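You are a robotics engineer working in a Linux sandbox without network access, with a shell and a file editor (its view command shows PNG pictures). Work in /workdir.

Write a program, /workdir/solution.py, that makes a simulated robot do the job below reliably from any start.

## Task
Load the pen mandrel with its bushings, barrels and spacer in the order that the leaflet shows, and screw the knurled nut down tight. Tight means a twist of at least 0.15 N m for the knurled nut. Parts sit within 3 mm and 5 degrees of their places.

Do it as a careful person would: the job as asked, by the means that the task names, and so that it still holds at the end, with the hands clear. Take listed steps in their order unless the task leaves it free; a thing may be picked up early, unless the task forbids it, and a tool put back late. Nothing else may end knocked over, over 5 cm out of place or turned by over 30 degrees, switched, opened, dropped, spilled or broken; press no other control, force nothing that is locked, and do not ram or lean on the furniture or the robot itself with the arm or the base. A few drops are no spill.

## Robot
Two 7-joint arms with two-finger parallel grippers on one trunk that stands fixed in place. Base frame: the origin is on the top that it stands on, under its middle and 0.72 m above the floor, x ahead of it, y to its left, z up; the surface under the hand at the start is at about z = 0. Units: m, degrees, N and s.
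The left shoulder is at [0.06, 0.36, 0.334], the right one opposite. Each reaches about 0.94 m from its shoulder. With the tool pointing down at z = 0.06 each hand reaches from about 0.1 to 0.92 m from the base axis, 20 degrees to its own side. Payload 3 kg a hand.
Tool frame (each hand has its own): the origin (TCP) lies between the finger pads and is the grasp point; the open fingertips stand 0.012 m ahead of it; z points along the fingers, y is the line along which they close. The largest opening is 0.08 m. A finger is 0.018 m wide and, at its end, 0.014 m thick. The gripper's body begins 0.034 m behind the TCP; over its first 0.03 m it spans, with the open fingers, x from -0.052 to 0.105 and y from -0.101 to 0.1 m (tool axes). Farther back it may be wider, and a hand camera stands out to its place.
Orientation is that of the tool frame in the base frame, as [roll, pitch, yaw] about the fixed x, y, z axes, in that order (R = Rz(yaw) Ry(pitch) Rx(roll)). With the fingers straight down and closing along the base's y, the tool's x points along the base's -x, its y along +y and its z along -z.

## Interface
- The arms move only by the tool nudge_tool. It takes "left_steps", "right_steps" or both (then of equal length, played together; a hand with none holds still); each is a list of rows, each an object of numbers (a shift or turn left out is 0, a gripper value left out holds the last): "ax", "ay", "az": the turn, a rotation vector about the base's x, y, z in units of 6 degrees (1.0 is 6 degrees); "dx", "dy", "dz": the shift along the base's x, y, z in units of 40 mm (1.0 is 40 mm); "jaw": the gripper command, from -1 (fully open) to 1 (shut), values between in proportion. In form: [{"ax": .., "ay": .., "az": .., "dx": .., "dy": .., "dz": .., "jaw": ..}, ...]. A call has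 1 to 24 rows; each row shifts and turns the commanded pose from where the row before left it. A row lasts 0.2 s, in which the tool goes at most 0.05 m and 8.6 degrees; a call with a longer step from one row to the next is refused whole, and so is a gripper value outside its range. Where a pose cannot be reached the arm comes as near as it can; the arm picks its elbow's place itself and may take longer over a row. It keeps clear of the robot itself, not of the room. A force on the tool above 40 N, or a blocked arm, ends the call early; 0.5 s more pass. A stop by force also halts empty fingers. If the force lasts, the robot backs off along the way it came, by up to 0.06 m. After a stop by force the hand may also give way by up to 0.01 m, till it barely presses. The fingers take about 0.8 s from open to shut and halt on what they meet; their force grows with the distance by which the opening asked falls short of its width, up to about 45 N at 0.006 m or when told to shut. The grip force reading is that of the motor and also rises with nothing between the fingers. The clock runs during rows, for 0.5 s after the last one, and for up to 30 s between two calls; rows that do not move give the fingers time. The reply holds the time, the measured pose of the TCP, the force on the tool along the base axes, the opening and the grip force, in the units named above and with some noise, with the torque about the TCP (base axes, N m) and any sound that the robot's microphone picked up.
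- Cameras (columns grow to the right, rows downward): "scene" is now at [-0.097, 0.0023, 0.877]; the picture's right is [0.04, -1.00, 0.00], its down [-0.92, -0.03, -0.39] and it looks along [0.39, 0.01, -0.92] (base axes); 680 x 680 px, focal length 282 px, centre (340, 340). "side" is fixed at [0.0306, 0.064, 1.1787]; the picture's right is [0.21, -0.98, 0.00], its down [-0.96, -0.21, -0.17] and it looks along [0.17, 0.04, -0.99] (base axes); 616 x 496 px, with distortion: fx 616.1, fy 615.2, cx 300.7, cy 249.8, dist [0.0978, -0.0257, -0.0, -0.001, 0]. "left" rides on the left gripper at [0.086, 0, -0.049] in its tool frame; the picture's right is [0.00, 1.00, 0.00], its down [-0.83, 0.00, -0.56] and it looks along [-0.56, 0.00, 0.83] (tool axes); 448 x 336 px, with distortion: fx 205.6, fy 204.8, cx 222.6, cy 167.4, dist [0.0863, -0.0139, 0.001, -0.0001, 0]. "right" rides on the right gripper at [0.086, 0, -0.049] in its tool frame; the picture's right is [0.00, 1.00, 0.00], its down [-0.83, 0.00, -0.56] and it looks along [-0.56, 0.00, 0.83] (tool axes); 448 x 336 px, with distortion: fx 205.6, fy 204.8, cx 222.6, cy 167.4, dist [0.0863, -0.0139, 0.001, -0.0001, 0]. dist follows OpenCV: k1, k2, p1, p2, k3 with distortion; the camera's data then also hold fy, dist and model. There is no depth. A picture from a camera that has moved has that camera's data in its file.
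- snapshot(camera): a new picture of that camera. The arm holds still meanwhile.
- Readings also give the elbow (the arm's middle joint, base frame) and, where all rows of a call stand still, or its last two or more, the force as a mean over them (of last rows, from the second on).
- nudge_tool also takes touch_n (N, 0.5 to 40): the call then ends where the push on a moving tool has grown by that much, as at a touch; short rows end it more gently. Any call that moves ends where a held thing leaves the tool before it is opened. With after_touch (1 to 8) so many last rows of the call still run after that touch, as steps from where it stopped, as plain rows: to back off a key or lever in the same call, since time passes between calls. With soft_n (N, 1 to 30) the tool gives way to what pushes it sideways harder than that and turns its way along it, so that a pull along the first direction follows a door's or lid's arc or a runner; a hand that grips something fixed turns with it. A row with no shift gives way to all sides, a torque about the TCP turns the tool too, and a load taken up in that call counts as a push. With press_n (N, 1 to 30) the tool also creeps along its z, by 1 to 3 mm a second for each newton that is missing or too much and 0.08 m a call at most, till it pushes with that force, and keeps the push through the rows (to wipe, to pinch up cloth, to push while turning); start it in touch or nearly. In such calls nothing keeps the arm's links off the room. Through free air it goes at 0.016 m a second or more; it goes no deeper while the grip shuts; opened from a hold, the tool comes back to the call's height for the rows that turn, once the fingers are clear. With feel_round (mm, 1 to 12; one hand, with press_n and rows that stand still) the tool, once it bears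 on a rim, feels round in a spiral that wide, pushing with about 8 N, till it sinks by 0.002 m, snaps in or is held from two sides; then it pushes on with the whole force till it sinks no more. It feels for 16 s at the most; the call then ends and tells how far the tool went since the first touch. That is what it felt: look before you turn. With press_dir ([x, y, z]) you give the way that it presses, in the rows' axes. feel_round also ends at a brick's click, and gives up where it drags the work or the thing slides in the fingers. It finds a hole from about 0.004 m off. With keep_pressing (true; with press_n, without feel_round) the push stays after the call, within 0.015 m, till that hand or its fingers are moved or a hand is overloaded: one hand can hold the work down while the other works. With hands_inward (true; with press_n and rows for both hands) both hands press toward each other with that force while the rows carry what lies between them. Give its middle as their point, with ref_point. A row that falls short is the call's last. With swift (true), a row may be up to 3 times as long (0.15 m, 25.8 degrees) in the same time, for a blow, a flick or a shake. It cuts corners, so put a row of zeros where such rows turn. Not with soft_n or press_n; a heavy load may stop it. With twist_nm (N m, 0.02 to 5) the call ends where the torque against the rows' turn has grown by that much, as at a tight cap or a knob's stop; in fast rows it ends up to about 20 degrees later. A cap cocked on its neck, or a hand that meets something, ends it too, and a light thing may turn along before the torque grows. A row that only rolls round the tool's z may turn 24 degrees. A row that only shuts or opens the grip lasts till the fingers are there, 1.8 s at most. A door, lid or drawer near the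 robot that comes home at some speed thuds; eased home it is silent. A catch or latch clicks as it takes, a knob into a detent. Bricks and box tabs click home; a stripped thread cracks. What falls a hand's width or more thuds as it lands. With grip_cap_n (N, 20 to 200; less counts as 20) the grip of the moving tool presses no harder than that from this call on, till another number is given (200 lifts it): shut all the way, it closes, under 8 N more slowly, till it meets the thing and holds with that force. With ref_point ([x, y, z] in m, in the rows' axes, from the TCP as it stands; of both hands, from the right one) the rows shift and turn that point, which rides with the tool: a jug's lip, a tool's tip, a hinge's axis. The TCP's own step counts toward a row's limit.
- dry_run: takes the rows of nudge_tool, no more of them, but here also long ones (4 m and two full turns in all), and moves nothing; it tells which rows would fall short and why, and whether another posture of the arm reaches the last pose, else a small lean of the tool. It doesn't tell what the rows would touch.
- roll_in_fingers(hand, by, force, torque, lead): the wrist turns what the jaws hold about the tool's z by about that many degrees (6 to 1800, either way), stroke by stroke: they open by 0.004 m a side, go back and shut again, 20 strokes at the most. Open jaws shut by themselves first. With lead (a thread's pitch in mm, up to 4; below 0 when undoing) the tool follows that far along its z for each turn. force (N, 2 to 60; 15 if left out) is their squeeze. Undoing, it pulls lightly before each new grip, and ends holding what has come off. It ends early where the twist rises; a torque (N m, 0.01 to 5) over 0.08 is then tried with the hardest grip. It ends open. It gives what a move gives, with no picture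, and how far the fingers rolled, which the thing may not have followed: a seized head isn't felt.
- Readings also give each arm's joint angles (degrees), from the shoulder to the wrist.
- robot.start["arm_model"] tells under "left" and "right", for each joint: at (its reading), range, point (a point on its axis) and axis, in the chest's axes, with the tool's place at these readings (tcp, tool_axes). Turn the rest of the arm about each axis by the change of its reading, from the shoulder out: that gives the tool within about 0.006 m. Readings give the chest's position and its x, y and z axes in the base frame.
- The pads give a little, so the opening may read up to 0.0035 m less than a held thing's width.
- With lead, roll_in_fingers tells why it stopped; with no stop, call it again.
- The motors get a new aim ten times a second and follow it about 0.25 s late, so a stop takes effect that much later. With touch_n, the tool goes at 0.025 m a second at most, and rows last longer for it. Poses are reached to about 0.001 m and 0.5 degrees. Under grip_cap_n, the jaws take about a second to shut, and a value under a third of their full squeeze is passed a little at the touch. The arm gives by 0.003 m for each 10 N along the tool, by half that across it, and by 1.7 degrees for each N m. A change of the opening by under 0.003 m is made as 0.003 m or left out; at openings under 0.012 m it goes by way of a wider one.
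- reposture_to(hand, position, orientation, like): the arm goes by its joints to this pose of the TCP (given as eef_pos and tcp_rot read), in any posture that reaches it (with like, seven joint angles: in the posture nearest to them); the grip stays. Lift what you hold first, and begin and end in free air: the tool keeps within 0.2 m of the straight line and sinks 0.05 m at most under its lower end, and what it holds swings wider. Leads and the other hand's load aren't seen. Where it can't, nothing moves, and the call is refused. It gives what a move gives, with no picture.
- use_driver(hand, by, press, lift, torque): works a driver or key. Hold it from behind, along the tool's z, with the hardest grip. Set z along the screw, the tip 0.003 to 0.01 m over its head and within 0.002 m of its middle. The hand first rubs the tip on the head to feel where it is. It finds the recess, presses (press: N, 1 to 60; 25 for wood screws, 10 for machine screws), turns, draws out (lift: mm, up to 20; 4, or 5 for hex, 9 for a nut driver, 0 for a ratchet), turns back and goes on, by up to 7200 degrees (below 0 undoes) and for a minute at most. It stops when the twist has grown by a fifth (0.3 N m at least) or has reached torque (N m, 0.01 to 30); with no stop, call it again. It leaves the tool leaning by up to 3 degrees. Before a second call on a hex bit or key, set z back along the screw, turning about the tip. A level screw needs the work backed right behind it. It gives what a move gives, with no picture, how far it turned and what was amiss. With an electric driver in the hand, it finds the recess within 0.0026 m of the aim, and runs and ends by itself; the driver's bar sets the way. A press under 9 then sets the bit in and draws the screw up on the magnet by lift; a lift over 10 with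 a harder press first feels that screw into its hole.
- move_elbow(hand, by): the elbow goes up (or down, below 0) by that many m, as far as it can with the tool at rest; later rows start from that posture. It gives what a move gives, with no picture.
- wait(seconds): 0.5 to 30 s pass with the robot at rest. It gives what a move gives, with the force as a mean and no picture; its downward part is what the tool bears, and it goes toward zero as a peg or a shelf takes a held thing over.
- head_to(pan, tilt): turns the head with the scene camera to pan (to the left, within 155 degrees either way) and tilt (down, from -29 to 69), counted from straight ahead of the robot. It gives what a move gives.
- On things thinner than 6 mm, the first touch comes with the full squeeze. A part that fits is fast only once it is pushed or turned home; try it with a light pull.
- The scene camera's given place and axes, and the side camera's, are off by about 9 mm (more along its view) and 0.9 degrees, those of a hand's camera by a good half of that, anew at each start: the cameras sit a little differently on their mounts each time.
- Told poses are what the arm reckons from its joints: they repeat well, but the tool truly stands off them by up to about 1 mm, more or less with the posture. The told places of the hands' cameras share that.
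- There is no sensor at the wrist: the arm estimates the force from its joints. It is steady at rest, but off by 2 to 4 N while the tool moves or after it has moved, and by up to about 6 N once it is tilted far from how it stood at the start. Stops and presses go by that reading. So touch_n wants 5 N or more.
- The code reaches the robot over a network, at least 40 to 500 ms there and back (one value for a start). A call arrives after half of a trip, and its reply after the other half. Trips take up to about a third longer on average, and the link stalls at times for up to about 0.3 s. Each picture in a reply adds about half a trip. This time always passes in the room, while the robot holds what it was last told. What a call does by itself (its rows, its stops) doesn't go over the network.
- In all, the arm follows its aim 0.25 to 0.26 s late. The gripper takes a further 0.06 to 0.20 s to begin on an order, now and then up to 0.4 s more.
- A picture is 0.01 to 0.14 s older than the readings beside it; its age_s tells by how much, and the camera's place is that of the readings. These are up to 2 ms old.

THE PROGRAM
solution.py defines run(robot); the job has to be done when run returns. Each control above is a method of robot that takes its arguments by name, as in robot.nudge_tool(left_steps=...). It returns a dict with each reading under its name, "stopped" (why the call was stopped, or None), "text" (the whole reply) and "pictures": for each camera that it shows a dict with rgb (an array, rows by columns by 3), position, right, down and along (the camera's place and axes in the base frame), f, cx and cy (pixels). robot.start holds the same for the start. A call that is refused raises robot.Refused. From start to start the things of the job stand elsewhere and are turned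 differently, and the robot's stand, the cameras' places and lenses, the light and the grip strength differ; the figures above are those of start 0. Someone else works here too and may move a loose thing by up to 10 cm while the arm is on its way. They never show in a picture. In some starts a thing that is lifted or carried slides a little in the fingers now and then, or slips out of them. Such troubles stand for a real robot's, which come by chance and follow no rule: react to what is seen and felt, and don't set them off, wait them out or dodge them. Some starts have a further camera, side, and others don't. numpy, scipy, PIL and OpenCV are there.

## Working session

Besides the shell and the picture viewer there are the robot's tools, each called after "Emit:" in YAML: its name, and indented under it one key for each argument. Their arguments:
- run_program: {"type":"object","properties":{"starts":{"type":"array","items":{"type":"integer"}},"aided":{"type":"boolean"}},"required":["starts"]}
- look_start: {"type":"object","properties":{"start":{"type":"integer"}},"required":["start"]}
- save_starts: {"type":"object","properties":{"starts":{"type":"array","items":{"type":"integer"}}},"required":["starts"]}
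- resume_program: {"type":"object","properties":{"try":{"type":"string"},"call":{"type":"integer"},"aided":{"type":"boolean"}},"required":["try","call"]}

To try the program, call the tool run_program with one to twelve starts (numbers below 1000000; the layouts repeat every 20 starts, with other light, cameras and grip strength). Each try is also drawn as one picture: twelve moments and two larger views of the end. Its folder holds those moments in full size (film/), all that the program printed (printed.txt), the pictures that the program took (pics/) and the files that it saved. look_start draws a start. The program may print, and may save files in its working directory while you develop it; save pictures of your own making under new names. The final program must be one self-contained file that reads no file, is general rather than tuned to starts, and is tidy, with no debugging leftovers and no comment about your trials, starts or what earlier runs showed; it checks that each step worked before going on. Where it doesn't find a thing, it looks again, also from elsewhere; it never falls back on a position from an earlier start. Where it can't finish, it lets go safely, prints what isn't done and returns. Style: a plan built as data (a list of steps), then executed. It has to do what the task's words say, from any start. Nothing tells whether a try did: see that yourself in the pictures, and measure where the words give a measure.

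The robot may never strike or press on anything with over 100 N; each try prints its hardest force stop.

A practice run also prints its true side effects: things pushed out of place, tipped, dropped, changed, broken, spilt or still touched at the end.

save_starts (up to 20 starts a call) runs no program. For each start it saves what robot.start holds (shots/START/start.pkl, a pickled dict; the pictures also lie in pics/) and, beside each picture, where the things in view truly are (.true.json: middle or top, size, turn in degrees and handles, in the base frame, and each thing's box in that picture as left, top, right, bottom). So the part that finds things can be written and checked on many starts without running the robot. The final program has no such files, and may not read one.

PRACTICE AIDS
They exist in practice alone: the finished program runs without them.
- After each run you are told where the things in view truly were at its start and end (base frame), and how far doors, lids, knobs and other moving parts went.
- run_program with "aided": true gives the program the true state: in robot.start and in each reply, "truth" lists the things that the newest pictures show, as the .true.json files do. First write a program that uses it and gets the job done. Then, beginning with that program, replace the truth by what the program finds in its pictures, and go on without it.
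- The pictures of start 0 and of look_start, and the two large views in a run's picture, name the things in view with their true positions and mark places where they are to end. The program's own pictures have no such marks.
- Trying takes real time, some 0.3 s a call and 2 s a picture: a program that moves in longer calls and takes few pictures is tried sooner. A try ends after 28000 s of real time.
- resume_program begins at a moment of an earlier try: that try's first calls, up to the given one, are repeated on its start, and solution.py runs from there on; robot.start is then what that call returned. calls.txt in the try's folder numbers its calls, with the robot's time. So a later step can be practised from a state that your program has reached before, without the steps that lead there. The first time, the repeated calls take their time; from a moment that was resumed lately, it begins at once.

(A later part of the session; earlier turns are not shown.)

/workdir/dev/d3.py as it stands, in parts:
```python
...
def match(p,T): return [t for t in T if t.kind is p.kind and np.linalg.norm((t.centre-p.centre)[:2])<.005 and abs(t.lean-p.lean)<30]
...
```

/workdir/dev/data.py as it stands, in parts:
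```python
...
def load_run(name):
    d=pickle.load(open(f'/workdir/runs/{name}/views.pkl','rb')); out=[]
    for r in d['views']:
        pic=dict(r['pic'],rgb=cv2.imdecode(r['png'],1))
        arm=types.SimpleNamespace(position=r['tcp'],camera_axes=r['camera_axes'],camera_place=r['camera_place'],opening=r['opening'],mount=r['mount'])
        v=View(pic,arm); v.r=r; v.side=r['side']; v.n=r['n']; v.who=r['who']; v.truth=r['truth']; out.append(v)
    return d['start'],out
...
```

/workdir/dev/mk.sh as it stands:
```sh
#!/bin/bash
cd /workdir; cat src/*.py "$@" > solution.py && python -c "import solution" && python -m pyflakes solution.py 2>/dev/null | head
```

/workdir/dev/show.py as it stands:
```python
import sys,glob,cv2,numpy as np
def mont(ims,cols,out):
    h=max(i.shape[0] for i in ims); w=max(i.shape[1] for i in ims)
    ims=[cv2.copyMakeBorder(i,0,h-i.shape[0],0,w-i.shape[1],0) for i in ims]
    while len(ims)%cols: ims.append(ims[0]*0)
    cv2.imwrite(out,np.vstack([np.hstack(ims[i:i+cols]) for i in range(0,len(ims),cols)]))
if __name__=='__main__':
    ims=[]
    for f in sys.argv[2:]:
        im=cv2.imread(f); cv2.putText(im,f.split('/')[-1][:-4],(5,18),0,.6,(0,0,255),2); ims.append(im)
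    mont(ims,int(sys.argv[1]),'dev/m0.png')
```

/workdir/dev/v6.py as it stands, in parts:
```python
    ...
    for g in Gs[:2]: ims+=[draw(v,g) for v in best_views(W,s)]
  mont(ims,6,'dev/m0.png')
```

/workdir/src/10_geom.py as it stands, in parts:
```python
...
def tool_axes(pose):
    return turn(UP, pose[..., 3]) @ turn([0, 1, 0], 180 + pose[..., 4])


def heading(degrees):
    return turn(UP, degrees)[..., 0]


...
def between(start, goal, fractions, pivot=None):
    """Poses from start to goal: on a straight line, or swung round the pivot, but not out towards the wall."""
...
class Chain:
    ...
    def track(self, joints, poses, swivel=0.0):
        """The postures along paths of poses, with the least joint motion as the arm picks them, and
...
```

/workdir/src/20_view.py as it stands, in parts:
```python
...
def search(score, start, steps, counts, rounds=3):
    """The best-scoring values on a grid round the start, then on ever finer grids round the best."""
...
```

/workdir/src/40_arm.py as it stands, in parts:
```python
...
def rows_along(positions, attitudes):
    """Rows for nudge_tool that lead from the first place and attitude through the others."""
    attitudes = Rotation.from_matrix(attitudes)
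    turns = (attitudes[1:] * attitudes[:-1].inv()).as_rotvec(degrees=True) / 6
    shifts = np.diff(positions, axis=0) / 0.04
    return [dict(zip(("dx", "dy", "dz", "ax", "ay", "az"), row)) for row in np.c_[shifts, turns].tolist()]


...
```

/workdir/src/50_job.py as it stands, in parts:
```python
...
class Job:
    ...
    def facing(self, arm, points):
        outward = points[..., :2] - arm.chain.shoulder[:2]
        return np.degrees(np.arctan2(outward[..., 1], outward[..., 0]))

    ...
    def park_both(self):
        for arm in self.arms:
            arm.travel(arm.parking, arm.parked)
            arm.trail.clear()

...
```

Emit:
run_program:
  starts: [0,1]
  aided: true

```text
start 0: the program ran to its end; ended at 525 s after 285 calls; force stops 1, the hardest at 40 N; side effects: none; picture: runs/011_start0/film.png
truly, at the start (base frame, m): steel bushing middle [0.161, 0.152, 0.007], turned -148.0 degrees; long walnut barrel middle [0.128, -0.167, 0.027], turned 45.0 degrees; brass bushing middle [0.317, 0.338, 0.006], turned -6.0 degrees; short maple barrel middle [0.124, 0.26, 0.021], turned -130.0 degrees; steel bushing middle [0.334, 0.101, 0.007], turned -31.0 degrees; mandrel spacer middle [0.325, -0.069, 0.006], turned 131.0 degrees; knurled nut middle [0.174, -0.065, 0.007], turned -161.0 degrees; ash turning square middle [0.655, -0.07, 0.62], turned -85.0 degrees
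truly, at the end (base frame, m): steel bushing middle [0.161, 0.152, 0.007], turned -148.0 degrees; long walnut barrel middle [0.25, 0.15, 0.075], turned 98.0 degrees; brass bushing middle [0.25, 0.15, 0.107], turned 114.0 degrees; short maple barrel middle [0.124, 0.26, 0.021], turned -130.0 degrees; steel bushing middle [0.25, 0.15, 0.041], turned -113.0 degrees; mandrel spacer middle [0.325, -0.069, 0.006], turned 131.0 degrees; knurled nut middle [0.174, -0.065, 0.007], turned -161.0 degrees
h_n=12 [146.1, 256.3, 90.1] [-179.9, -50.1, 164.3] F [-2.0, 2.4, 1.2] Tz 0.07 w 0.0394 t 490.2 stops so far: 1, the hardest at 40 N
TROUBLE the left hand did not get where it was sent: it fell short
  270 wait r recover [380.0, -499.9, 380.1] [-179.9, 0.2, 156.1] F [1.4, -0.2, -2.0] Tz 0.11 w 0.04 t 492.8 stops so far: 1, the hardest at 40 N
  271 nudg l recover [219.9, 235.5, 254.7] [-179.9, -50.1, 164.4] F [-1.0, 2.1, -0.5] Tz -0.07 w 0.0394 t 495.4 stops so far: 1, the hardest at 40 N
      plan right straight_reach 22 None 0.0s
      plan left move_aside 2145 ([0.124, 0.26, 0.033, -103.2, 50.0], 'gap 4 merit -44') 1.5s
      plan right move_aside 2145 ([0.124, 0.26, 0.033, 118.8, -30.0], 'gap 12 merit -56') 0.5s
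  273 nudg l go [100.0, 159.3, 254.5] [-180.0, -50.0, 76.9] F [-1.4, -2.1, 0.9] Tz -0.29 w 0.0394 t 501.7 stops so far: 1, the hardest at 40 N
  274 repo l go [100.3, 159.3, 255.1] [179.8, -49.8, 77.1] F [-0.8, -1.0, 0.1] Tz -0.11 w 0.0394 t 503.1 stops so far: 1, the hardest at 40 N
  275 repo l go [100.4, 159.4, 255.0] [179.8, -49.9, 77.1] F [-0.8, -3.1, -0.6] Tz -0.05 w 0.0394 t 504.6 stops so far: 1, the hardest at 40 N
  276 nudg l pick [100.3, 159.3, 255.1] [179.8, -49.8, 77.1] F [-0.7, -3.1, -0.5] Tz -0.06 w 0.0394 t 505.4 stops so far: 1, the hardest at 40 N
  278 nudg l pick touch_n=12 [114.0, 215.0, 131.1] [179.8, -49.8, 77.1] F [-2.6, -0.6, -1.1] Tz -0.33 w 0.0394 t 512.4 stops so far: 1, the hardest at 40 N
  280 nudg l pick touch_n=12 [117.8, 236.8, 84.5] [179.9, -50.1, 74.7] F [-1.2, 0.1, 0.9] Tz -0.27 w 0.0394 t 515.9 stops so far: 1, the hardest at 40 N
TROUBLE the left hand did not get where it was sent: it fell short
  281 wait r recover [380.0, -499.9, 380.1] [-179.9, 0.2, 156.1] F [1.4, -0.1, -1.3] Tz 0.06 w 0.04 t 518.5 stops so far: 1, the hardest at 40 N
  282 nudg l recover [97.0, 160.4, 254.3] [179.9, -50.1, 74.3] F [-2.5, -2.5, -2.3] Tz -0.46 w 0.0394 t 521.1 stops so far: 1, the hardest at 40 N
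      plan right straight_reach 22 None 0.0s
      plan left move_aside 2145 ([0.121, 0.262, 0.033, -16.08, 50.0], 'gap 3 merit -64') 1.3s
      plan right move_aside 2145 ([0.124, 0.26, 0.033, 127.92, -30.0], 'gap 10 merit -53') 0.5s
      plan left park 1 None 0.0s
  284 repo l park [96.4, 160.0, 254.5] [-179.8, -50.3, 74.6] F [-2.4, -1.6, -0.8] Tz -0.47 w 0.0394 t 525.2 stops so far: 1, the hardest at 40 N
TROUBLE reposture_to was refused: it found no way there; nothing moved
not done: load the short maple barrel
real s 368

start 1: the program ran to its end; ended at 1554 s after 877 calls; force stops 0; side effects: none; picture: runs/011_start1/film.png
truly, at the start (base frame, m): steel bushing middle [0.221, 0.095, 0.007], turned 120.0 degrees; long walnut barrel middle [0.252, -0.184, 0.027], turned -16.0 degrees; brass bushing middle [0.207, -0.113, 0.006], turned -118.0 degrees; short maple barrel middle [0.149, 0.195, 0.021], turned 140.0 degrees; steel bushing middle [0.322, -0.18, 0.007], turned -118.0 degrees; mandrel spacer middle [0.144, -0.18, 0.006], turned 37.0 degrees; knurled nut middle [0.305, -0.219, 0.007], turned 180.0 degrees; ash turning square middle [0.605, -0.22, 0.62], turned -85.0 degrees; cherry turning square middle [0.605, 0.03, 0.62], turned -94.0 degrees; oak turning square middle [0.605, -0.05, 0.62], turned -91.0 degrees; cedar turning square middle [0.605, -0.14, 0.62], turned -88.0 degrees; pen mandrel leaflet middle [0.571, -0.113, 0.133], turned -91.0 degrees
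truly, at the end (base frame, m): steel bushing middle [0.221, 0.095, 0.007], turned 120.0 degrees; long walnut barrel middle [0.2, 0.0, 0.075], turned -96.0 degrees; brass bushing middle [0.2, 0.0, 0.107], turned 144.0 degrees; short maple barrel middle [0.376, 0.284, 0.013], turned -38.0 degrees; steel bushing middle [0.2, 0.0, 0.041], turned -63.0 degrees; mandrel spacer middle [0.144, -0.18, 0.006], turned 37.0 degrees; knurled nut middle [0.305, -0.219, 0.007], turned 180.0 degrees; ash turning square middle [0.605, -0.22, 0.62], turned -85.0 degrees
0292 t 1509.8 
  858 nudg l let_go [474.0, 242.1, 67.3] [180.0, 20.0, 165.1] F [-1.5, 0.3, 3.9] Tz 0.06 w 0.034 t 1511.1 
  859 nudg l recover [441.1, 250.3, 255.6] [180.0, 20.0, 165.1] F [-1.0, -0.4, 3.1] Tz 0.09 w 0.034 t 1513.8 
      plan left move_aside 1155 ([0.475, 0.204, 0.016, -85.152, -30.0], 'gap 8 merit -30') 1.1s
      plan right move_aside 1155 ([0.473, 0.188, 0.016, 82.848, -20.0], 'gap 11 merit -53') 0.5s
      plan left park 1 ([0.38, 0.5, 0.38, 24.0, 0.0], 'gap 62 merit -0') 0.1s
  861 nudg l park [379.3, 499.2, 380.4] [180.0, 0.1, -156.0] F [-1.2, 1.4, 2.4] Tz 0.06 w 0.034 t 1518.4 
  862 repo l park [380.0, 499.7, 379.3] [179.9, 0.1, -156.1] F [-1.3, -0.3, 3.3] Tz -0.04 w 0.034 t 1519.8 
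  863 repo l park [379.9, 499.7, 379.4] [179.9, 0.0, -156.1] F [-0.2, -0.5, 4.3] Tz -0.05 w 0.034 t 1521.1 
  864 nudg l go [469.9, 267.8, 255.2] [-180.0, 30.2, 94.8] F [0.0, 3.1, 4.8] Tz 0.01 w 0.034 t 1525.4 
  865 repo l go [469.7, 267.8, 254.9] [179.9, 29.9, 94.8] F [0.5, 1.3, 4.1] Tz 0.14 w 0.034 t 1526.8 
  866 repo l go [469.9, 268.2, 254.9] [179.9, 29.9, 94.8] F [-0.1, 2.3, 3.5] Tz -0.01 w 0.034 t 1528.2 
  867 repo l go [470.2, 267.7, 254.8] [179.9, 29.9, 94.8] F [-2.2, 2.6, 4.5] Tz 0.24 w 0.034 t 1529.7 
  868 nudg l pick [470.2, 267.7, 254.8] [179.9, 29.9, 94.8] F [-2.2, 2.5, 4.4] Tz 0.23 w 0.0401 t 1530.8 
  870 nudg l pick touch_n=12 [473.6, 230.5, 110.8] [179.9, 29.9, 94.8] F [-1.0, 3.6, 3.8] Tz 0.01 w 0.0401 t 1538.2 
  872 nudg l pick touch_n=12 [474.8, 214.7, 56.0] [179.9, 29.9, 94.8] F [0.2, 4.3, 3.7] Tz 0.07 w 0.0401 t 1542.1 
  874 nudg l pick touch_n=12 [475.7, 203.7, 16.7] [179.9, 29.9, 94.8] F [-2.4, 2.3, 3.7] Tz 0.2 w 0.0401 t 1545.5 
  875 nudg l pick [475.7, 203.8, 16.7] [179.9, 29.9, 94.8] F [-2.5, 2.3, 3.7] Tz 0.21 w 0.0211 t 1546.7 
  876 nudg l pick [470.1, 268.7, 256.0] [179.9, 29.9, 94.8] F [-0.9, 1.6, 2.1] Tz -0.1 w 0.0211 t 1550.0 
      plan left put_down 270 ([0.478, 0.304, 0.032, 120.0, 50.0], 'gap 16 merit -15') 1.2s
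      plan left park 1 ([0.38, 0.5, 0.38, 24.0, 0.0], 'gap 33 merit -1') 0.1s
  877 nudg l park [432.3, 416.7, 328.9] [-179.7, 12.6, 158.6] F [-0.9, 1.3, 2.1] Tz -0.05 w 0.0 t 1553.8 heard: thud | stopped in row 10 (left hand): the held thing left the tool; the commanded pose is now the measured one
TROUBLE the left hand did not get where it was sent: stopped in row 10 (left hand): the held thing left the tool; the commanded pose is now the measured one
not done: load the short maple barrel
real s 1366
```

```bash
cd /workdir && cat > dev/sum.py <<'E'
import sys,re
"""sum.py run [from to] : compact listing"""
name=sys.argv[1]; lo,hi=(int(sys.argv[2]),int(sys.argv[3])) if len(sys.argv)>3 else (0,10**9); full=len(sys.argv)>4
n=0
for l in open(f'/workdir/runs/{name}/printed.txt'):
    l=l.rstrip(); m=re.match(r' +(\d+) (\w+) (\w) (\w+)',l)
    if m: n=int(m.group(1))
    if not lo<=n<=hi: continue
    l=re.sub(r' ?\|? ?stops so far: \d+(, the hardest at \d+ N)?','',l).replace('; the commanded pose is now the measured one','')
    if m:
        tail=re.sub(r'.* t [\d.]+','',l).strip()
        if full or (tail and tail!='heard: thud'): print(l[:230])
    elif 'HELD' in l:
        if full or max(abs(float(x)) for x in re.findall(r'-?[\d.]+',l.split('mm')[1]))>1.5: print(n,l.strip())
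    elif l.strip().startswith('plan'):
        if full or not re.search('calibrate|scan|park|go_to_rod|view_stack',l) or 'None' in l: print(n,l.strip()[5:].replace("'",''))
    else: print(n,l[:200])
E
python dev/sum.py 011_start0; python dev/sum.py 011_start1 0 420
```

```text
0 STEP park the arms
3 STEP find the mandrel and the leaflet
4 STEP calibrate the hands' cameras
67 STEP find the parts
67 STEP make room round the rod
67 right straight_reach 72 ([0.161, 0.152, 0.014, 140.0, 0.0], gap 23 merit -6) 0.2s
67 right straight_reach 72 ([0.335, 0.102, 0.014, 10.0, 0.0], gap 28 merit -2) 0.3s
67 STEP load the steel bushing
67 right straight_reach 72 ([0.161, 0.152, 0.014, 140.0, 0.0], gap 23 merit -6) 0.3s
67 right straight_reach 72 ([0.335, 0.102, 0.014, 180.0, 0.0], gap 33 merit -2) 0.3s
88    seat gap 0.11300004112330805
94 STEP load the long walnut barrel
94 right straight_reach 22 None 0.1s
94 left move_aside 2145 ([0.129, -0.168, 0.045, -133.344, -10.0], gap 42 merit -2) 0.9s
94 right move_aside 2145 ([0.129, -0.168, 0.045, 46.656, 40.0], gap 29 merit -6) 1.0s
  109 nudg l pick [127.6, -167.7, 45.5] [-179.8, 9.9, 44.9] F [-2.3, 2.3, -1.2] Tz -0.09 w 0.0252 t 195.1 | stopped in row 1 (left hand): the force on the tool passed its limit at 40 N (the readings are from after the stop)
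110 TROUBLE what the fingers shut on is not the long walnut barrel
112 right straight_reach 22 None 0.0s
112 left move_aside 2145 ([0.128, -0.167, 0.045, -44.88, -10.0], gap 18 merit -6) 0.7s
112 right move_aside 2145 ([0.128, -0.167, 0.045, 45.12, 30.0], gap 31 merit -6) 1.0s
128 right put_down 270 ([0.26, -0.025, 0.045, 60.0, 30.0], gap 38 merit -0) 0.4s
136 right straight_reach 22 ([0.26, -0.025, 0.041, 59.568, 0.0], gap 40 merit -0) 0.1s
154    seat gap 0.06909973921887956
161 STEP load the brass bushing
161 right straight_reach 72 ([0.319, 0.339, 0.014, 70.0, 0.0], gap 6 merit -21) 0.6s
161 left move_aside 2376 ([0.319, 0.339, 0.016, 30.0, 20.0], gap 38 merit -3) 2.2s
161 right move_aside 2376 ([0.319, 0.339, 0.015, 130.0, -10.0], gap 36 merit -2) 1.4s
171 right put_down 270 ([0.26, -0.025, 0.014, 195.0, -10.0], gap 33 merit -2) 0.5s
179 right straight_reach 72 ([0.259, -0.025, 0.014, 30.0, 0.0], gap 36 merit -1) 0.3s
200    seat gap 0.044900643242503896
206 STEP load the short maple barrel
206 right straight_reach 22 None 0.0s
206 left move_aside 2145 ([0.125, 0.26, 0.033, -19.68, 50.0], gap 5 merit -41) 0.7s
206 right move_aside 2145 ([0.125, 0.26, 0.033, 124.32, -30.0], gap 14 merit -15) 0.8s
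215 TROUBLE the right hand did not get where it was sent: it fell short
217 right straight_reach 22 None 0.0s
217 left move_aside 2145 ([0.121, 0.262, 0.033, -16.08, 50.0], gap 3 merit -51) 0.7s
217 right move_aside 2145 ([0.124, 0.26, 0.033, 127.92, -30.0], gap 10 merit -30) 0.7s
226 TROUBLE the right hand did not get where it was sent: it fell short
228 right straight_reach 22 None 0.0s
228 left move_aside 2145 None 0.7s
228 right move_aside 2145 ([0.125, 0.26, 0.033, 164.208, -30.0], gap 5 merit -38) 0.6s
235 TROUBLE the right hand did not get where it was sent: it fell short
237 right straight_reach 22 None 0.0s
237 left move_aside 2145 ([0.125, 0.26, 0.033, -103.728, 50.0], gap 4 merit -43) 0.8s
237 right move_aside 2145 ([0.125, 0.26, 0.033, 118.272, -30.0], gap 12 merit -45) 0.6s
247 TROUBLE the right hand did not get where it was sent: it fell short
249 right straight_reach 22 None 0.0s
249 left move_aside 2145 None 0.7s
249 right move_aside 2145 ([0.121, 0.263, 0.033, 164.304, -30.0], gap 10 merit -42) 0.8s
256 TROUBLE the right hand did not get where it was sent: it fell short
258 right straight_reach 22 None 0.0s
258 left move_aside 2145 ([0.122, 0.263, 0.033, -18.72, 50.0], gap 6 merit -43) 0.7s
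258 right move_aside 2145 ([0.125, 0.26, 0.033, 125.28, -30.0], gap 13 merit -53) 1.0s
269 TROUBLE the left hand did not get where it was sent: it fell short
271 right straight_reach 22 None 0.0s
271 left move_aside 2145 ([0.124, 0.26, 0.033, -103.2, 50.0], gap 4 merit -44) 1.5s
271 right move_aside 2145 ([0.124, 0.26, 0.033, 118.8, -30.0], gap 12 merit -56) 0.5s
280 TROUBLE the left hand did not get where it was sent: it fell short
282 right straight_reach 22 None 0.0s
282 left move_aside 2145 ([0.121, 0.262, 0.033, -16.08, 50.0], gap 3 merit -64) 1.3s
282 right move_aside 2145 ([0.124, 0.26, 0.033, 127.92, -30.0], gap 10 merit -53) 0.5s
282 left park 1 None 0.0s
284 TROUBLE reposture_to was refused: it found no way there; nothing moved
284 not done: load the short maple barrel
284 real s 368
0 STEP park the arms
5 STEP find the mandrel and the leaflet
6 STEP calibrate the hands' cameras
68 STEP find the parts
68 STEP make room round the rod
68 left straight_reach 72 ([0.22, 0.096, 0.014, -90.0, 0.0], gap 28 merit -13) 0.5s
68 STEP load the steel bushing
68 left straight_reach 72 ([0.22, 0.096, 0.014, -90.0, 0.0], gap 28 merit -13) 0.7s
68 left straight_reach 72 ([0.321, -0.18, 0.014, -130.0, 0.0], gap 15 merit -7) 0.2s
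   80 nudg l pick [322.3, -179.3, 126.7] [179.8, -0.1, 49.9] F [-2.7, -0.3, 3.4] Tz -0.1 w 0.0 t 143.1 stopped in row 6 (left hand): the held thing left the tool
80 TROUBLE the left hand did not get where it was sent: stopped in row 6 (left hand): the held thing left the tool
83 left straight_reach 72 ([0.322, -0.179, 0.014, -130.0, 0.0], gap 15 merit -7) 0.2s
83 left straight_reach 72 ([0.22, 0.096, 0.014, -100.0, 0.0], gap 24 merit -17) 0.7s
104    seat gap 0.11350030319565599
110 STEP load the long walnut barrel
110 left straight_reach 22 ([0.252, -0.184, 0.041, -16.8, 0.0], gap 44 merit -1) 0.1s
127    seat gap 0.07070760506268071
133 STEP load the brass bushing
133 left straight_reach 72 None 0.6s
133 left move_aside 2376 ([0.207, -0.112, 0.016, -50.0, 20.0], gap 32 merit -3) 1.0s
133 right move_aside 2376 ([0.207, -0.112, 0.015, 60.0, 10.0], gap 29 merit -4) 1.3s
143 left put_down 270 ([0.48, 0.24, 0.015, -135.0, 20.0], gap 32 merit -3) 0.4s
152 left straight_reach 72 None 0.1s
152 left move_aside 2376 ([0.481, 0.242, 0.015, -160.0, 10.0], gap 39 merit -3) 1.5s
152 right move_aside 2376 ([0.481, 0.242, 0.016, 30.0, -20.0], gap 26 merit -4) 1.6s
165 left put_down 270 ([0.479, 0.24, 0.015, -150.0, 10.0], gap 35 merit -2) 0.5s
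173 left straight_reach 72 None 0.1s
173 left move_aside 2376 ([0.48, 0.241, 0.015, -170.0, 10.0], gap 40 merit -3) 1.7s
173 right move_aside 2376 ([0.48, 0.241, 0.016, 40.0, -20.0], gap 26 merit -4) 1.7s
184 left put_down 270 ([0.48, 0.24, 0.015, -150.0, 10.0], gap 35 merit -2) 0.5s
192 left straight_reach 72 None 0.1s
192 left move_aside 2376 ([0.48, 0.241, 0.015, -170.0, 10.0], gap 40 merit -3) 1.6s
192 right move_aside 2376 ([0.48, 0.241, 0.016, 40.0, -20.0], gap 26 merit -4) 1.7s
203 left put_down 270 ([0.48, 0.24, 0.015, -150.0, 10.0], gap 35 merit -2) 0.5s
211 left straight_reach 72 None 0.1s
211 left move_aside 2376 ([0.479, 0.241, 0.015, -170.0, 10.0], gap 40 merit -3) 1.7s
211 right move_aside 2376 ([0.479, 0.241, 0.016, 40.0, -20.0], gap 26 merit -4) 1.7s
222 left put_down 270 ([0.48, 0.24, 0.014, -180.0, 10.0], gap 41 merit -2) 0.5s
230 TROUBLE the brass bushing could not be brought within reach
232 left straight_reach 72 None 0.1s
232 left move_aside 2376 ([0.481, 0.24, 0.015, -150.0, 10.0], gap 40 merit -3) 1.7s
232 right move_aside 2376 ([0.481, 0.24, 0.016, 30.0, -20.0], gap 26 merit -4) 1.7s
244 left put_down 270 ([0.48, 0.24, 0.015, -150.0, 10.0], gap 35 merit -2) 0.5s
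252 left straight_reach 72 None 0.1s
252 left move_aside 2376 ([0.48, 0.24, 0.015, -140.0, 10.0], gap 34 merit -3) 1.7s
252 right move_aside 2376 ([0.48, 0.24, 0.016, 40.0, -20.0], gap 26 merit -4) 1.8s
263 left put_down 270 ([0.479, 0.24, 0.015, -150.0, 10.0], gap 32 merit -3) 0.5s
272 left straight_reach 72 None 0.1s
272 left move_aside 2376 ([0.48, 0.241, 0.015, -140.0, 10.0], gap 34 merit -3) 1.6s
272 right move_aside 2376 ([0.48, 0.241, 0.016, 40.0, -20.0], gap 26 merit -4) 1.7s
284 left put_down 270 ([0.48, 0.24, 0.014, -150.0, 10.0], gap 31 merit -3) 0.5s
292 left straight_reach 72 None 0.1s
292 left move_aside 2376 ([0.482, 0.242, 0.015, -150.0, 10.0], gap 38 merit -3) 1.6s
292 right move_aside 2376 ([0.482, 0.242, 0.016, 30.0, -20.0], gap 26 merit -4) 1.7s
303 left put_down 270 ([0.48, 0.24, 0.014, -150.0, 10.0], gap 33 merit -2) 0.5s
312 left straight_reach 72 None 0.1s
312 left move_aside 2376 ([0.479, 0.24, 0.015, -140.0, 10.0], gap 35 merit -3) 1.7s
312 right move_aside 2376 ([0.479, 0.24, 0.016, 40.0, -20.0], gap 26 merit -4) 1.8s
324 left put_down 270 ([0.48, 0.24, 0.015, -150.0, 10.0], gap 31 merit -3) 0.5s
332 TROUBLE the brass bushing could not be brought within reach
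334 left straight_reach 72 None 0.1s
334 left move_aside 2376 ([0.482, 0.242, 0.016, -120.0, 20.0], gap 38 merit -4) 1.9s
334 right move_aside 2376 ([0.482, 0.242, 0.016, 30.0, -20.0], gap 26 merit -4) 1.7s
345 left put_down 270 ([0.48, 0.241, 0.017, -120.0, 20.0], gap 33 merit -3) 0.5s
353 left straight_reach 72 None 0.1s
353 left move_aside 2376 ([0.48, 0.241, 0.016, -120.0, 20.0], gap 33 merit -4) 1.9s
353 right move_aside 2376 ([0.48, 0.241, 0.016, 40.0, -20.0], gap 26 merit -4) 1.9s
365 left put_down 270 ([0.48, 0.241, 0.016, -120.0, 20.0], gap 28 merit -3) 0.5s
373 left straight_reach 72 None 0.1s
373 left move_aside 2376 ([0.479, 0.24, 0.016, -120.0, 20.0], gap 35 merit -4) 1.6s
373 right move_aside 2376 ([0.479, 0.24, 0.016, 40.0, -20.0], gap 26 merit -4) 1.8s
384 left put_down 270 ([0.48, 0.239, 0.016, -120.0, 20.0], gap 30 merit -3) 0.4s
392 left straight_reach 72 None 0.1s
392 left move_aside 2376 ([0.48, 0.24, 0.016, -120.0, 20.0], gap 34 merit -4) 1.7s
392 right move_aside 2376 ([0.48, 0.24, 0.016, 40.0, -20.0], gap 26 merit -4) 1.9s
403 left put_down 270 ([0.48, 0.239, 0.015, -120.0, 20.0], gap 30 merit -3) 0.4s
411 left straight_reach 72 None 0.1s
411 left move_aside 2376 ([0.48, 0.239, 0.016, -120.0, 20.0], gap 34 merit -4) 1.6s
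411 right move_aside 2376 ([0.48, 0.239, 0.016, 40.0, -20.0], gap 26 merit -4) 1.7s
```

```bash
cd /workdir && python dev/sum.py 011_start0 100 111 f | cut -c1-200; python dev/sum.py 011_start0 206 236 f | cut -c1-180; grep -n "maple" -A14 runs/008_start0/printed.txt | cut -c1-170 | head -30
```

```text
  100 repo l go [140.9, -154.6, 254.9] [180.0, 10.1, 46.6] F [-1.2, 0.3, 0.2] Tz -0.03 w 0.08 t 183.4
  101 repo l go [141.1, -154.8, 254.7] [180.0, 10.2, 46.6] F [-0.4, 1.3, -0.9] Tz 0.0 w 0.08 t 185.0
  102 nudg l pick [141.1, -154.8, 254.6] [180.0, 10.1, 46.6] F [-0.3, 1.2, -0.9] Tz -0.02 w 0.04 t 186.2
  104 nudg l pick [134.3, -161.0, 143.0] [-179.9, 10.1, 45.0] F [-0.9, -0.8, 1.9] Tz 0.02 w 0.04 t 188.3
  106 nudg l pick [130.6, -164.5, 87.8] [-179.9, 10.0, 43.9] F [0.0, 0.1, 0.9] Tz -0.09 w 0.04 t 190.3
  108 nudg l pick touch_n=12 [127.5, -167.4, 45.2] [-179.9, 10.0, 44.9] F [-1.6, 2.2, 0.1] Tz 0.0 w 0.04 t 194.1
  109 nudg l pick [127.6, -167.7, 45.5] [-179.8, 9.9, 44.9] F [-2.3, 2.3, -1.2] Tz -0.09 w 0.0252 t 195.1 | stopped in row 1 (left hand): the force on the tool passed its limit at 40 N (the readings a
  110 nudg l pick [127.5, -167.6, 45.4] [-179.8, 9.9, 44.9] F [-2.2, 2.4, -0.9] Tz -0.08 w 0.0394 t 196.5
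110 TROUBLE what the fingers shut on is not the long walnut barrel
  111 wait r recover [380.2, -499.9, 379.8] [180.0, -0.1, 156.2] F [1.1, 2.5, 1.1] Tz 0.09 w 0.0256 t 199.1
  206 nudg r view_stack [250.6, 74.8, 254.0] [-179.9, 0.0, -90.1] F [1.4, 1.4, 0.0] Tz 0.02 w 0.0292 t 363.2
206 STEP load the short maple barrel
206 right straight_reach 22 None 0.0s
206 left move_aside 2145 ([0.125, 0.26, 0.033, -19.68, 50.0], gap 5 merit -41) 0.7s
206 right move_aside 2145 ([0.125, 0.26, 0.033, 124.32, -30.0], gap 14 merit -15) 0.8s
  207 nudg r go [158.5, 210.7, 253.1] [180.0, 30.0, -55.8] F [1.9, 2.3, -0.4] Tz 0.27 w 0.0292 t 366.9
  208 repo r go [158.2, 210.4, 254.5] [-180.0, 30.0, -55.9] F [1.4, 1.9, -0.4] Tz 0.21 w 0.0292 t 368.4
  209 nudg r pick [158.2, 210.6, 255.5] [-180.0, 30.0, -55.9] F [1.0, 2.2, -0.9] Tz 0.19 w 0.04 t 369.4
  211 nudg r pick [141.1, 239.4, 131.2] [180.0, 29.9, -51.1] F [0.5, 1.0, 2.2] Tz 0.21 w 0.04 t 371.8
  213 nudg r pick [131.3, 251.0, 76.4] [179.9, 30.0, -50.2] F [0.4, 0.8, 0.3] Tz 0.28 w 0.04 t 373.6
  215 nudg r pick touch_n=12 [130.0, 252.6, 67.7] [179.9, 30.0, -50.2] F [0.8, -0.2, -0.9] Tz 0.28 w 0.04 t 375.5
215 TROUBLE the right hand did not get where it was sent: it fell short
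  216 wait r recover [130.0, 252.6, 67.8] [179.9, 30.0, -50.2] F [0.7, -0.1, -1.0] Tz 0.29 w 0.04 t 378.2
  217 nudg r recover [162.3, 213.4, 255.5] [179.9, 29.9, -50.2] F [1.4, 1.0, 0.5] Tz 0.12 w 0.04 t 380.8
217 right straight_reach 22 None 0.0s
217 left move_aside 2145 ([0.121, 0.262, 0.033, -16.08, 50.0], gap 3 merit -51) 0.7s
217 right move_aside 2145 ([0.124, 0.26, 0.033, 127.92, -30.0], gap 10 merit -30) 0.7s
  219 nudg r go [160.8, 212.7, 255.2] [179.9, 29.9, -52.1] F [2.2, 1.5, 0.4] Tz 0.22 w 0.04 t 383.8
  220 nudg r pick [160.9, 212.6, 255.0] [179.9, 29.9, -52.1] F [2.1, 1.5, 0.4] Tz 0.21 w 0.04 t 384.6
  222 nudg r pick touch_n=12 [141.1, 239.2, 130.9] [179.9, 30.0, -52.1] F [1.3, 2.4, 1.0] Tz 0.44 w 0.04 t 391.1
  224 nudg r pick touch_n=12 [131.4, 251.0, 76.0] [179.9, 30.0, -52.1] F [1.4, 0.2, 0.6] Tz 0.31 w 0.04 t 394.9
  226 nudg r pick touch_n=12 [129.3, 253.6, 63.8] [179.9, 30.0, -52.1] F [1.1, -0.6, 0.5] Tz 0.29 w 0.04 t 396.9
226 TROUBLE the right hand did not get where it was sent: it fell short
  227 wait r recover [129.3, 253.6, 63.9] [179.9, 30.0, -52.1] F [1.2, -0.6, 0.5] Tz 0.3 w 0.04 t 399.5
  228 nudg r recover [161.0, 212.6, 254.6] [179.9, 29.9, -52.1] F [1.6, 0.4, 1.6] Tz 0.14 w 0.04 t 402.1
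228 right straight_reach 22 None 0.0s
228 left move_aside 2145 None 0.7s
228 right move_aside 2145 ([0.125, 0.26, 0.033, 164.208, -30.0], gap 5 merit -38) 0.6s
  230 nudg r go [182.7, 243.1, 254.8] [-180.0, 30.0, -15.8] F [2.0, 1.5, 0.3] Tz 0.29 w 0.04 t 406.0
  231 nudg r pick [182.7, 243.1, 254.9] [-180.0, 30.0, -15.9] F [2.0, 1.5, 0.3] Tz 0.29 w 0.04 t 406.8
  233 nudg r pick touch_n=12 [150.3, 252.0, 131.1] [-179.6, 30.2, -17.2] F [0.4, 2.5, 1.0] Tz 0.35 w 0.04 t 413.5
  235 nudg r pick touch_n=12 [142.0, 254.0, 101.4] [-179.7, 30.2, -16.2] F [0.9, 1.6, 1.0] Tz 0.29 w 0.04 t 416.3
235 TROUBLE the right hand did not get where it was sent: it fell short
  236 wait r recover [142.2, 254.0, 101.5] [-179.7, 30.2, -16.2] F [0.9, 1.6, 1.0] Tz 0.3 w 0.04 t 418.9
```

```bash
cd /workdir && ls runs; grep -n "0.124, 0.26\|124\.[0-9], 2[56]" runs/00[5-8]_start0/printed.txt | cut -c1-220 | head -20; cat runs/011_start0/calls.txt | sed -n '108,110p;215p' | cut -c1-400
```

```text
002_start0
003_start0
004_start0
005_start19
007_start7
008_start0
008_start1
009_start11
009_start13
009_start15
009_start19
009_start2
009_start3
009_start6
009_start8
010_start0
010_start1
011_start0
011_start1
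59:      parts [('steel', [0.161, 0.152, 0.007], -148.0, 0.0), ('long ', [0.128, -0.167, 0.027], 45.0, 0.0), ('brass', [0.317, 0.338, 0.006], -6.0, 0.0), ('short', [0.124, 0.26, 0.021], -130.0, 0.0), ('steel', [0.334, 0.
82:      parts [('steel', [0.161, 0.152, 0.007], -148.0, 0.0), ('long ', [0.128, -0.167, 0.027], 45.0, 0.0), ('brass', [0.317, 0.338, 0.006], -6.0, 0.0), ('short', [0.124, 0.26, 0.021], -130.0, 0.0), ('space', [0.325, -0
112:      parts [('steel', [0.161, 0.152, 0.007], -148.0, 0.0), ('long ', [0.128, -0.167, 0.027], 45.0, 0.0), ('brass', [0.317, 0.338, 0.006], -6.0, 0.0), ('short', [0.124, 0.26, 0.021], -130.0, 0.0), ('steel', [0.38, 0.
135:      parts [('steel', [0.161, 0.152, 0.007], -148.0, 0.0), ('long ', [0.128, -0.167, 0.027], 45.0, 0.0), ('brass', [0.317, 0.338, 0.006], -6.0, 0.0), ('short', [0.124, 0.26, 0.021], -130.0, 0.0), ('space', [0.325, -
164:      parts [('steel', [0.161, 0.152, 0.007], -148.0, 0.0), ('long ', [0.128, -0.167, 0.027], 45.0, 0.0), ('brass', [0.317, 0.338, 0.006], -6.0, 0.0), ('short', [0.124, 0.26, 0.021], -130.0, 0.0), ('steel', [0.38, 0.
108 194.1 s nudge_tool
109 195.1 s nudge_tool
110 196.5 s nudge_tool
215 375.5 s nudge_tool
```

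```bash
cd /workdir && python - <<'E'
import sys; sys.path.insert(0,'dev')
from data import *
st,V=load_run('011_start0')
ims=[]
for v in V:
    if v.n in (105,107,210,212,214,234):
        im=cv2.resize(v.rgb[:,:,::-1].astype(np.uint8),None,fx=1,fy=1); cv2.putText(im,str(v.n),(5,20),0,.7,(0,0,255),2); ims.append(im)
mont(ims,3,'dev/m0.png')
E
```

```text
(no output)
```

View /workdir/dev/m0.png

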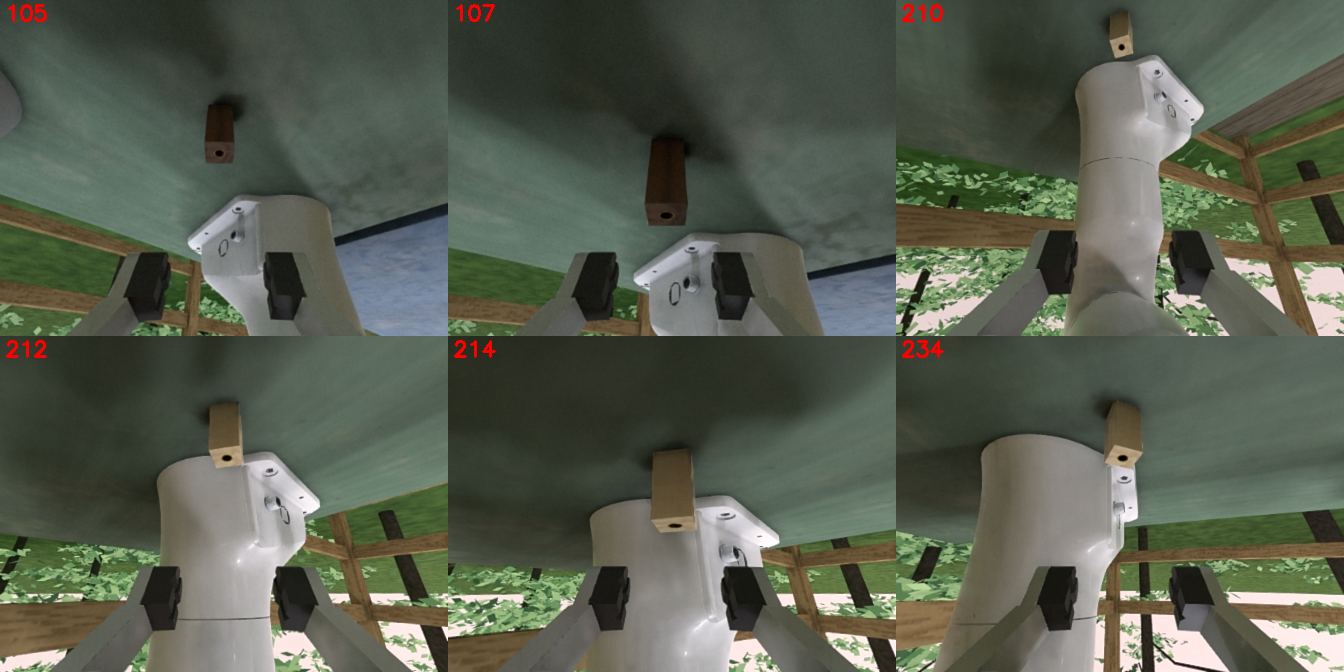

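```bash
cd /workdir && cat > dev/probe1.py <<'E'
def run(robot):
    r=robot.dry_run(right_steps=[dict(dx=-.02,dy=.025,dz=-.125)]*10)
    print({k:v for k,v in r.items() if k not in('pictures','text')}); print(r['text'])
    r=robot.dry_run(right_steps=[dict(dy=.125)]*10); print(r['text'])
    r=robot.dry_run(right_steps=[dict(dz=2),dict(dx=2),dict(dy=-8),dict(dx=-3.8),dict(dz=-2)]); print(r['text'])
E
cp dev/probe1.py solution.py
```

```text
(no output)
```

Emit:
resume_program:
  try: "011_start0"
  call: 214

```text
start 0: the program ran to its end; ended at 374 s after 3 calls; force stops 1, the hardest at 40 N; side effects: none; picture: runs/012_start0/film.png
truly, at the start (base frame, m): steel bushing middle [0.161, 0.152, 0.007], turned -148.0 degrees; long walnut barrel middle [0.128, -0.167, 0.027], turned 45.0 degrees; brass bushing middle [0.317, 0.338, 0.006], turned -6.0 degrees; short maple barrel middle [0.124, 0.26, 0.021], turned -130.0 degrees; steel bushing middle [0.334, 0.101, 0.007], turned -31.0 degrees; mandrel spacer middle [0.325, -0.069, 0.006], turned 131.0 degrees; knurled nut middle [0.174, -0.065, 0.007], turned -161.0 degrees; ash turning square middle [0.655, -0.07, 0.62], turned -85.0 degrees
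truly, at the end (base frame, m): steel bushing middle [0.161, 0.152, 0.007], turned -148.0 degrees; long walnut barrel middle [0.25, 0.15, 0.075], turned 98.0 degrees; brass bushing middle [0.25, 0.15, 0.107], turned 114.0 degrees; short maple barrel middle [0.124, 0.26, 0.021], turned -130.0 degrees; steel bushing middle [0.25, 0.15, 0.041], turned -113.0 degrees; mandrel spacer middle [0.325, -0.069, 0.006], turned 131.0 degrees; knurled nut middle [0.174, -0.065, 0.007], turned -161.0 degrees
{'stopped': None, 'right hand would fall short': "row 3, 4, 5, 6, 7, 8, 9, 10 (row 3: the arm would meet the robot's body; short by 0.005 m and 0.0 degrees; no clear posture reaches the last pose from here; it does with the tool turned by [2.0, 14.0, 5.0] degrees about the base axes)"}
right hand would fall short: row 3, 4, 5, 6, 7, 8, 9, 10 (row 3: the arm would meet the robot's body; short by 0.005 m and 0.0 degrees; no clear posture reaches the last pose from here; it does with the tool turned by [2.0, 14.0, 5.0] degrees about the base axes)
right hand would fall short: row 1, 2, 3, 4, 5, 6, 7, 8, 9, 10 (row 1: the arm would meet the other arm; short by 0.005 m and 0.0 degrees; no clear posture reaches the last pose from here)
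right hand would fall short: row 4, 5 (row 4: joint 4 at its end (1 is at the shoulder); short by 0.077 m and 0.0 degrees; another posture of the arm reaches the last pose)
```

```bash
cd /workdir && cat > dev/probe2.py <<'E'

import re,pickle,time
def run(robot):
    job=Job(robot); job.park_both(); out=[]; rng=np.random.default_rng(1); t0=time.time()
    def dry(arm,poses):
        rows=rows_along(np.vstack([arm.aim[0],poses[:,:3]]),np.concatenate([arm.aim[1][None],tool_axes(poses)]))
        try: r=robot.dry_run(**{arm.side+'_steps':rows})
        except robot.Refused as e: return -1,str(e)
        m=re.search(r'\(row (\d+): ([^;]*);',r['text'])
        return (int(m.group(1)),m.group(2)) if m else (99,'')
    arm=job.arms[1]
    while len(out)<520 and time.time()-t0<1500:
        kind=rng.choice(['other','post','own'],p=[.55,.3,.15])
        c,az={'other':([.06,.36],rng.uniform(-100,0)),'post':([0,0],rng.uniform(-70,70)),'own':([.06,-.36],rng.uniform(-20,100))}[kind]
        z=rng.choice([.016,.035,rng.uniform(.04,.26)]); far=.27 if kind!='own' else .36
        p=np.r_[np.array(c)+heading(az)[:2]*far,z,0,rng.choice([0,rng.uniform(-50,60)])]
        p[3]=job.facing(arm,p)+rng.uniform(-150,150)
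        hov=p.copy(); hov[2]=.3
        way=np.vstack([between(arm.pose,hov,np.arange(1,7)/6,arm.chain.shoulder),p])
        step=np.r_[-heading(az),0,0]
        line=p+np.outer(np.arange(1,18)*.012,step)
        post,spare=arm.chain.track(arm.joints,np.vstack([between(arm.pose,hov,np.arange(1,19)/18,arm.chain.shoulder),between(hov,p,np.arange(1,7)/6),line]))
        if spare[:26].min()<0: continue
        n,why=dry(arm,np.vstack([way,line]))
        if not 8<=n<=24 or 'meet' not in why: continue
        last=p+(n-8)*.012*step
        m,why2=dry(arm,np.vstack([way,last+np.outer(np.arange(0,13)*.001,step)]))
        if not 8<=m<=20: continue
        out.append(dict(kind=kind,pose=last+(m-8.5)*.001*step,why=why2,joints=post[24+n-8],az=az))
    pickle.dump(dict(out=out,left=job.arms[0].joints),open('probe.pkl','wb')); print(len(out),time.time()-t0)
E
dev/mk.sh dev/probe2.py
```

```text
(no output)
```

Emit:
run_program:
  starts: [0]
  aided: true

```text
start 0: the program ran to its end; ended at 230 s after 1515 calls; force stops 0; side effects: none; picture: runs/013_start0/film.png
truly, at the start (base frame, m): steel bushing middle [0.161, 0.152, 0.007], turned -148.0 degrees; long walnut barrel middle [0.128, -0.167, 0.027], turned 45.0 degrees; brass bushing middle [0.317, 0.338, 0.006], turned -6.0 degrees; short maple barrel middle [0.124, 0.26, 0.021], turned -130.0 degrees; steel bushing middle [0.334, 0.101, 0.007], turned -31.0 degrees; mandrel spacer middle [0.325, -0.069, 0.006], turned 131.0 degrees; knurled nut middle [0.174, -0.065, 0.007], turned -161.0 degrees; ash turning square middle [0.655, -0.07, 0.62], turned -85.0 degrees
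truly, at the end (base frame, m): steel bushing middle [0.161, 0.152, 0.007], turned -148.0 degrees; long walnut barrel middle [0.128, -0.167, 0.027], turned 45.0 degrees; brass bushing middle [0.317, 0.338, 0.006], turned -6.0 degrees; short maple barrel middle [0.124, 0.26, 0.021], turned -130.0 degrees; steel bushing middle [0.334, 0.101, 0.007], turned -31.0 degrees; mandrel spacer middle [0.325, -0.069, 0.006], turned 131.0 degrees; knurled nut middle [0.174, -0.065, 0.007], turned -161.0 degrees
520 709.8891267776489
```

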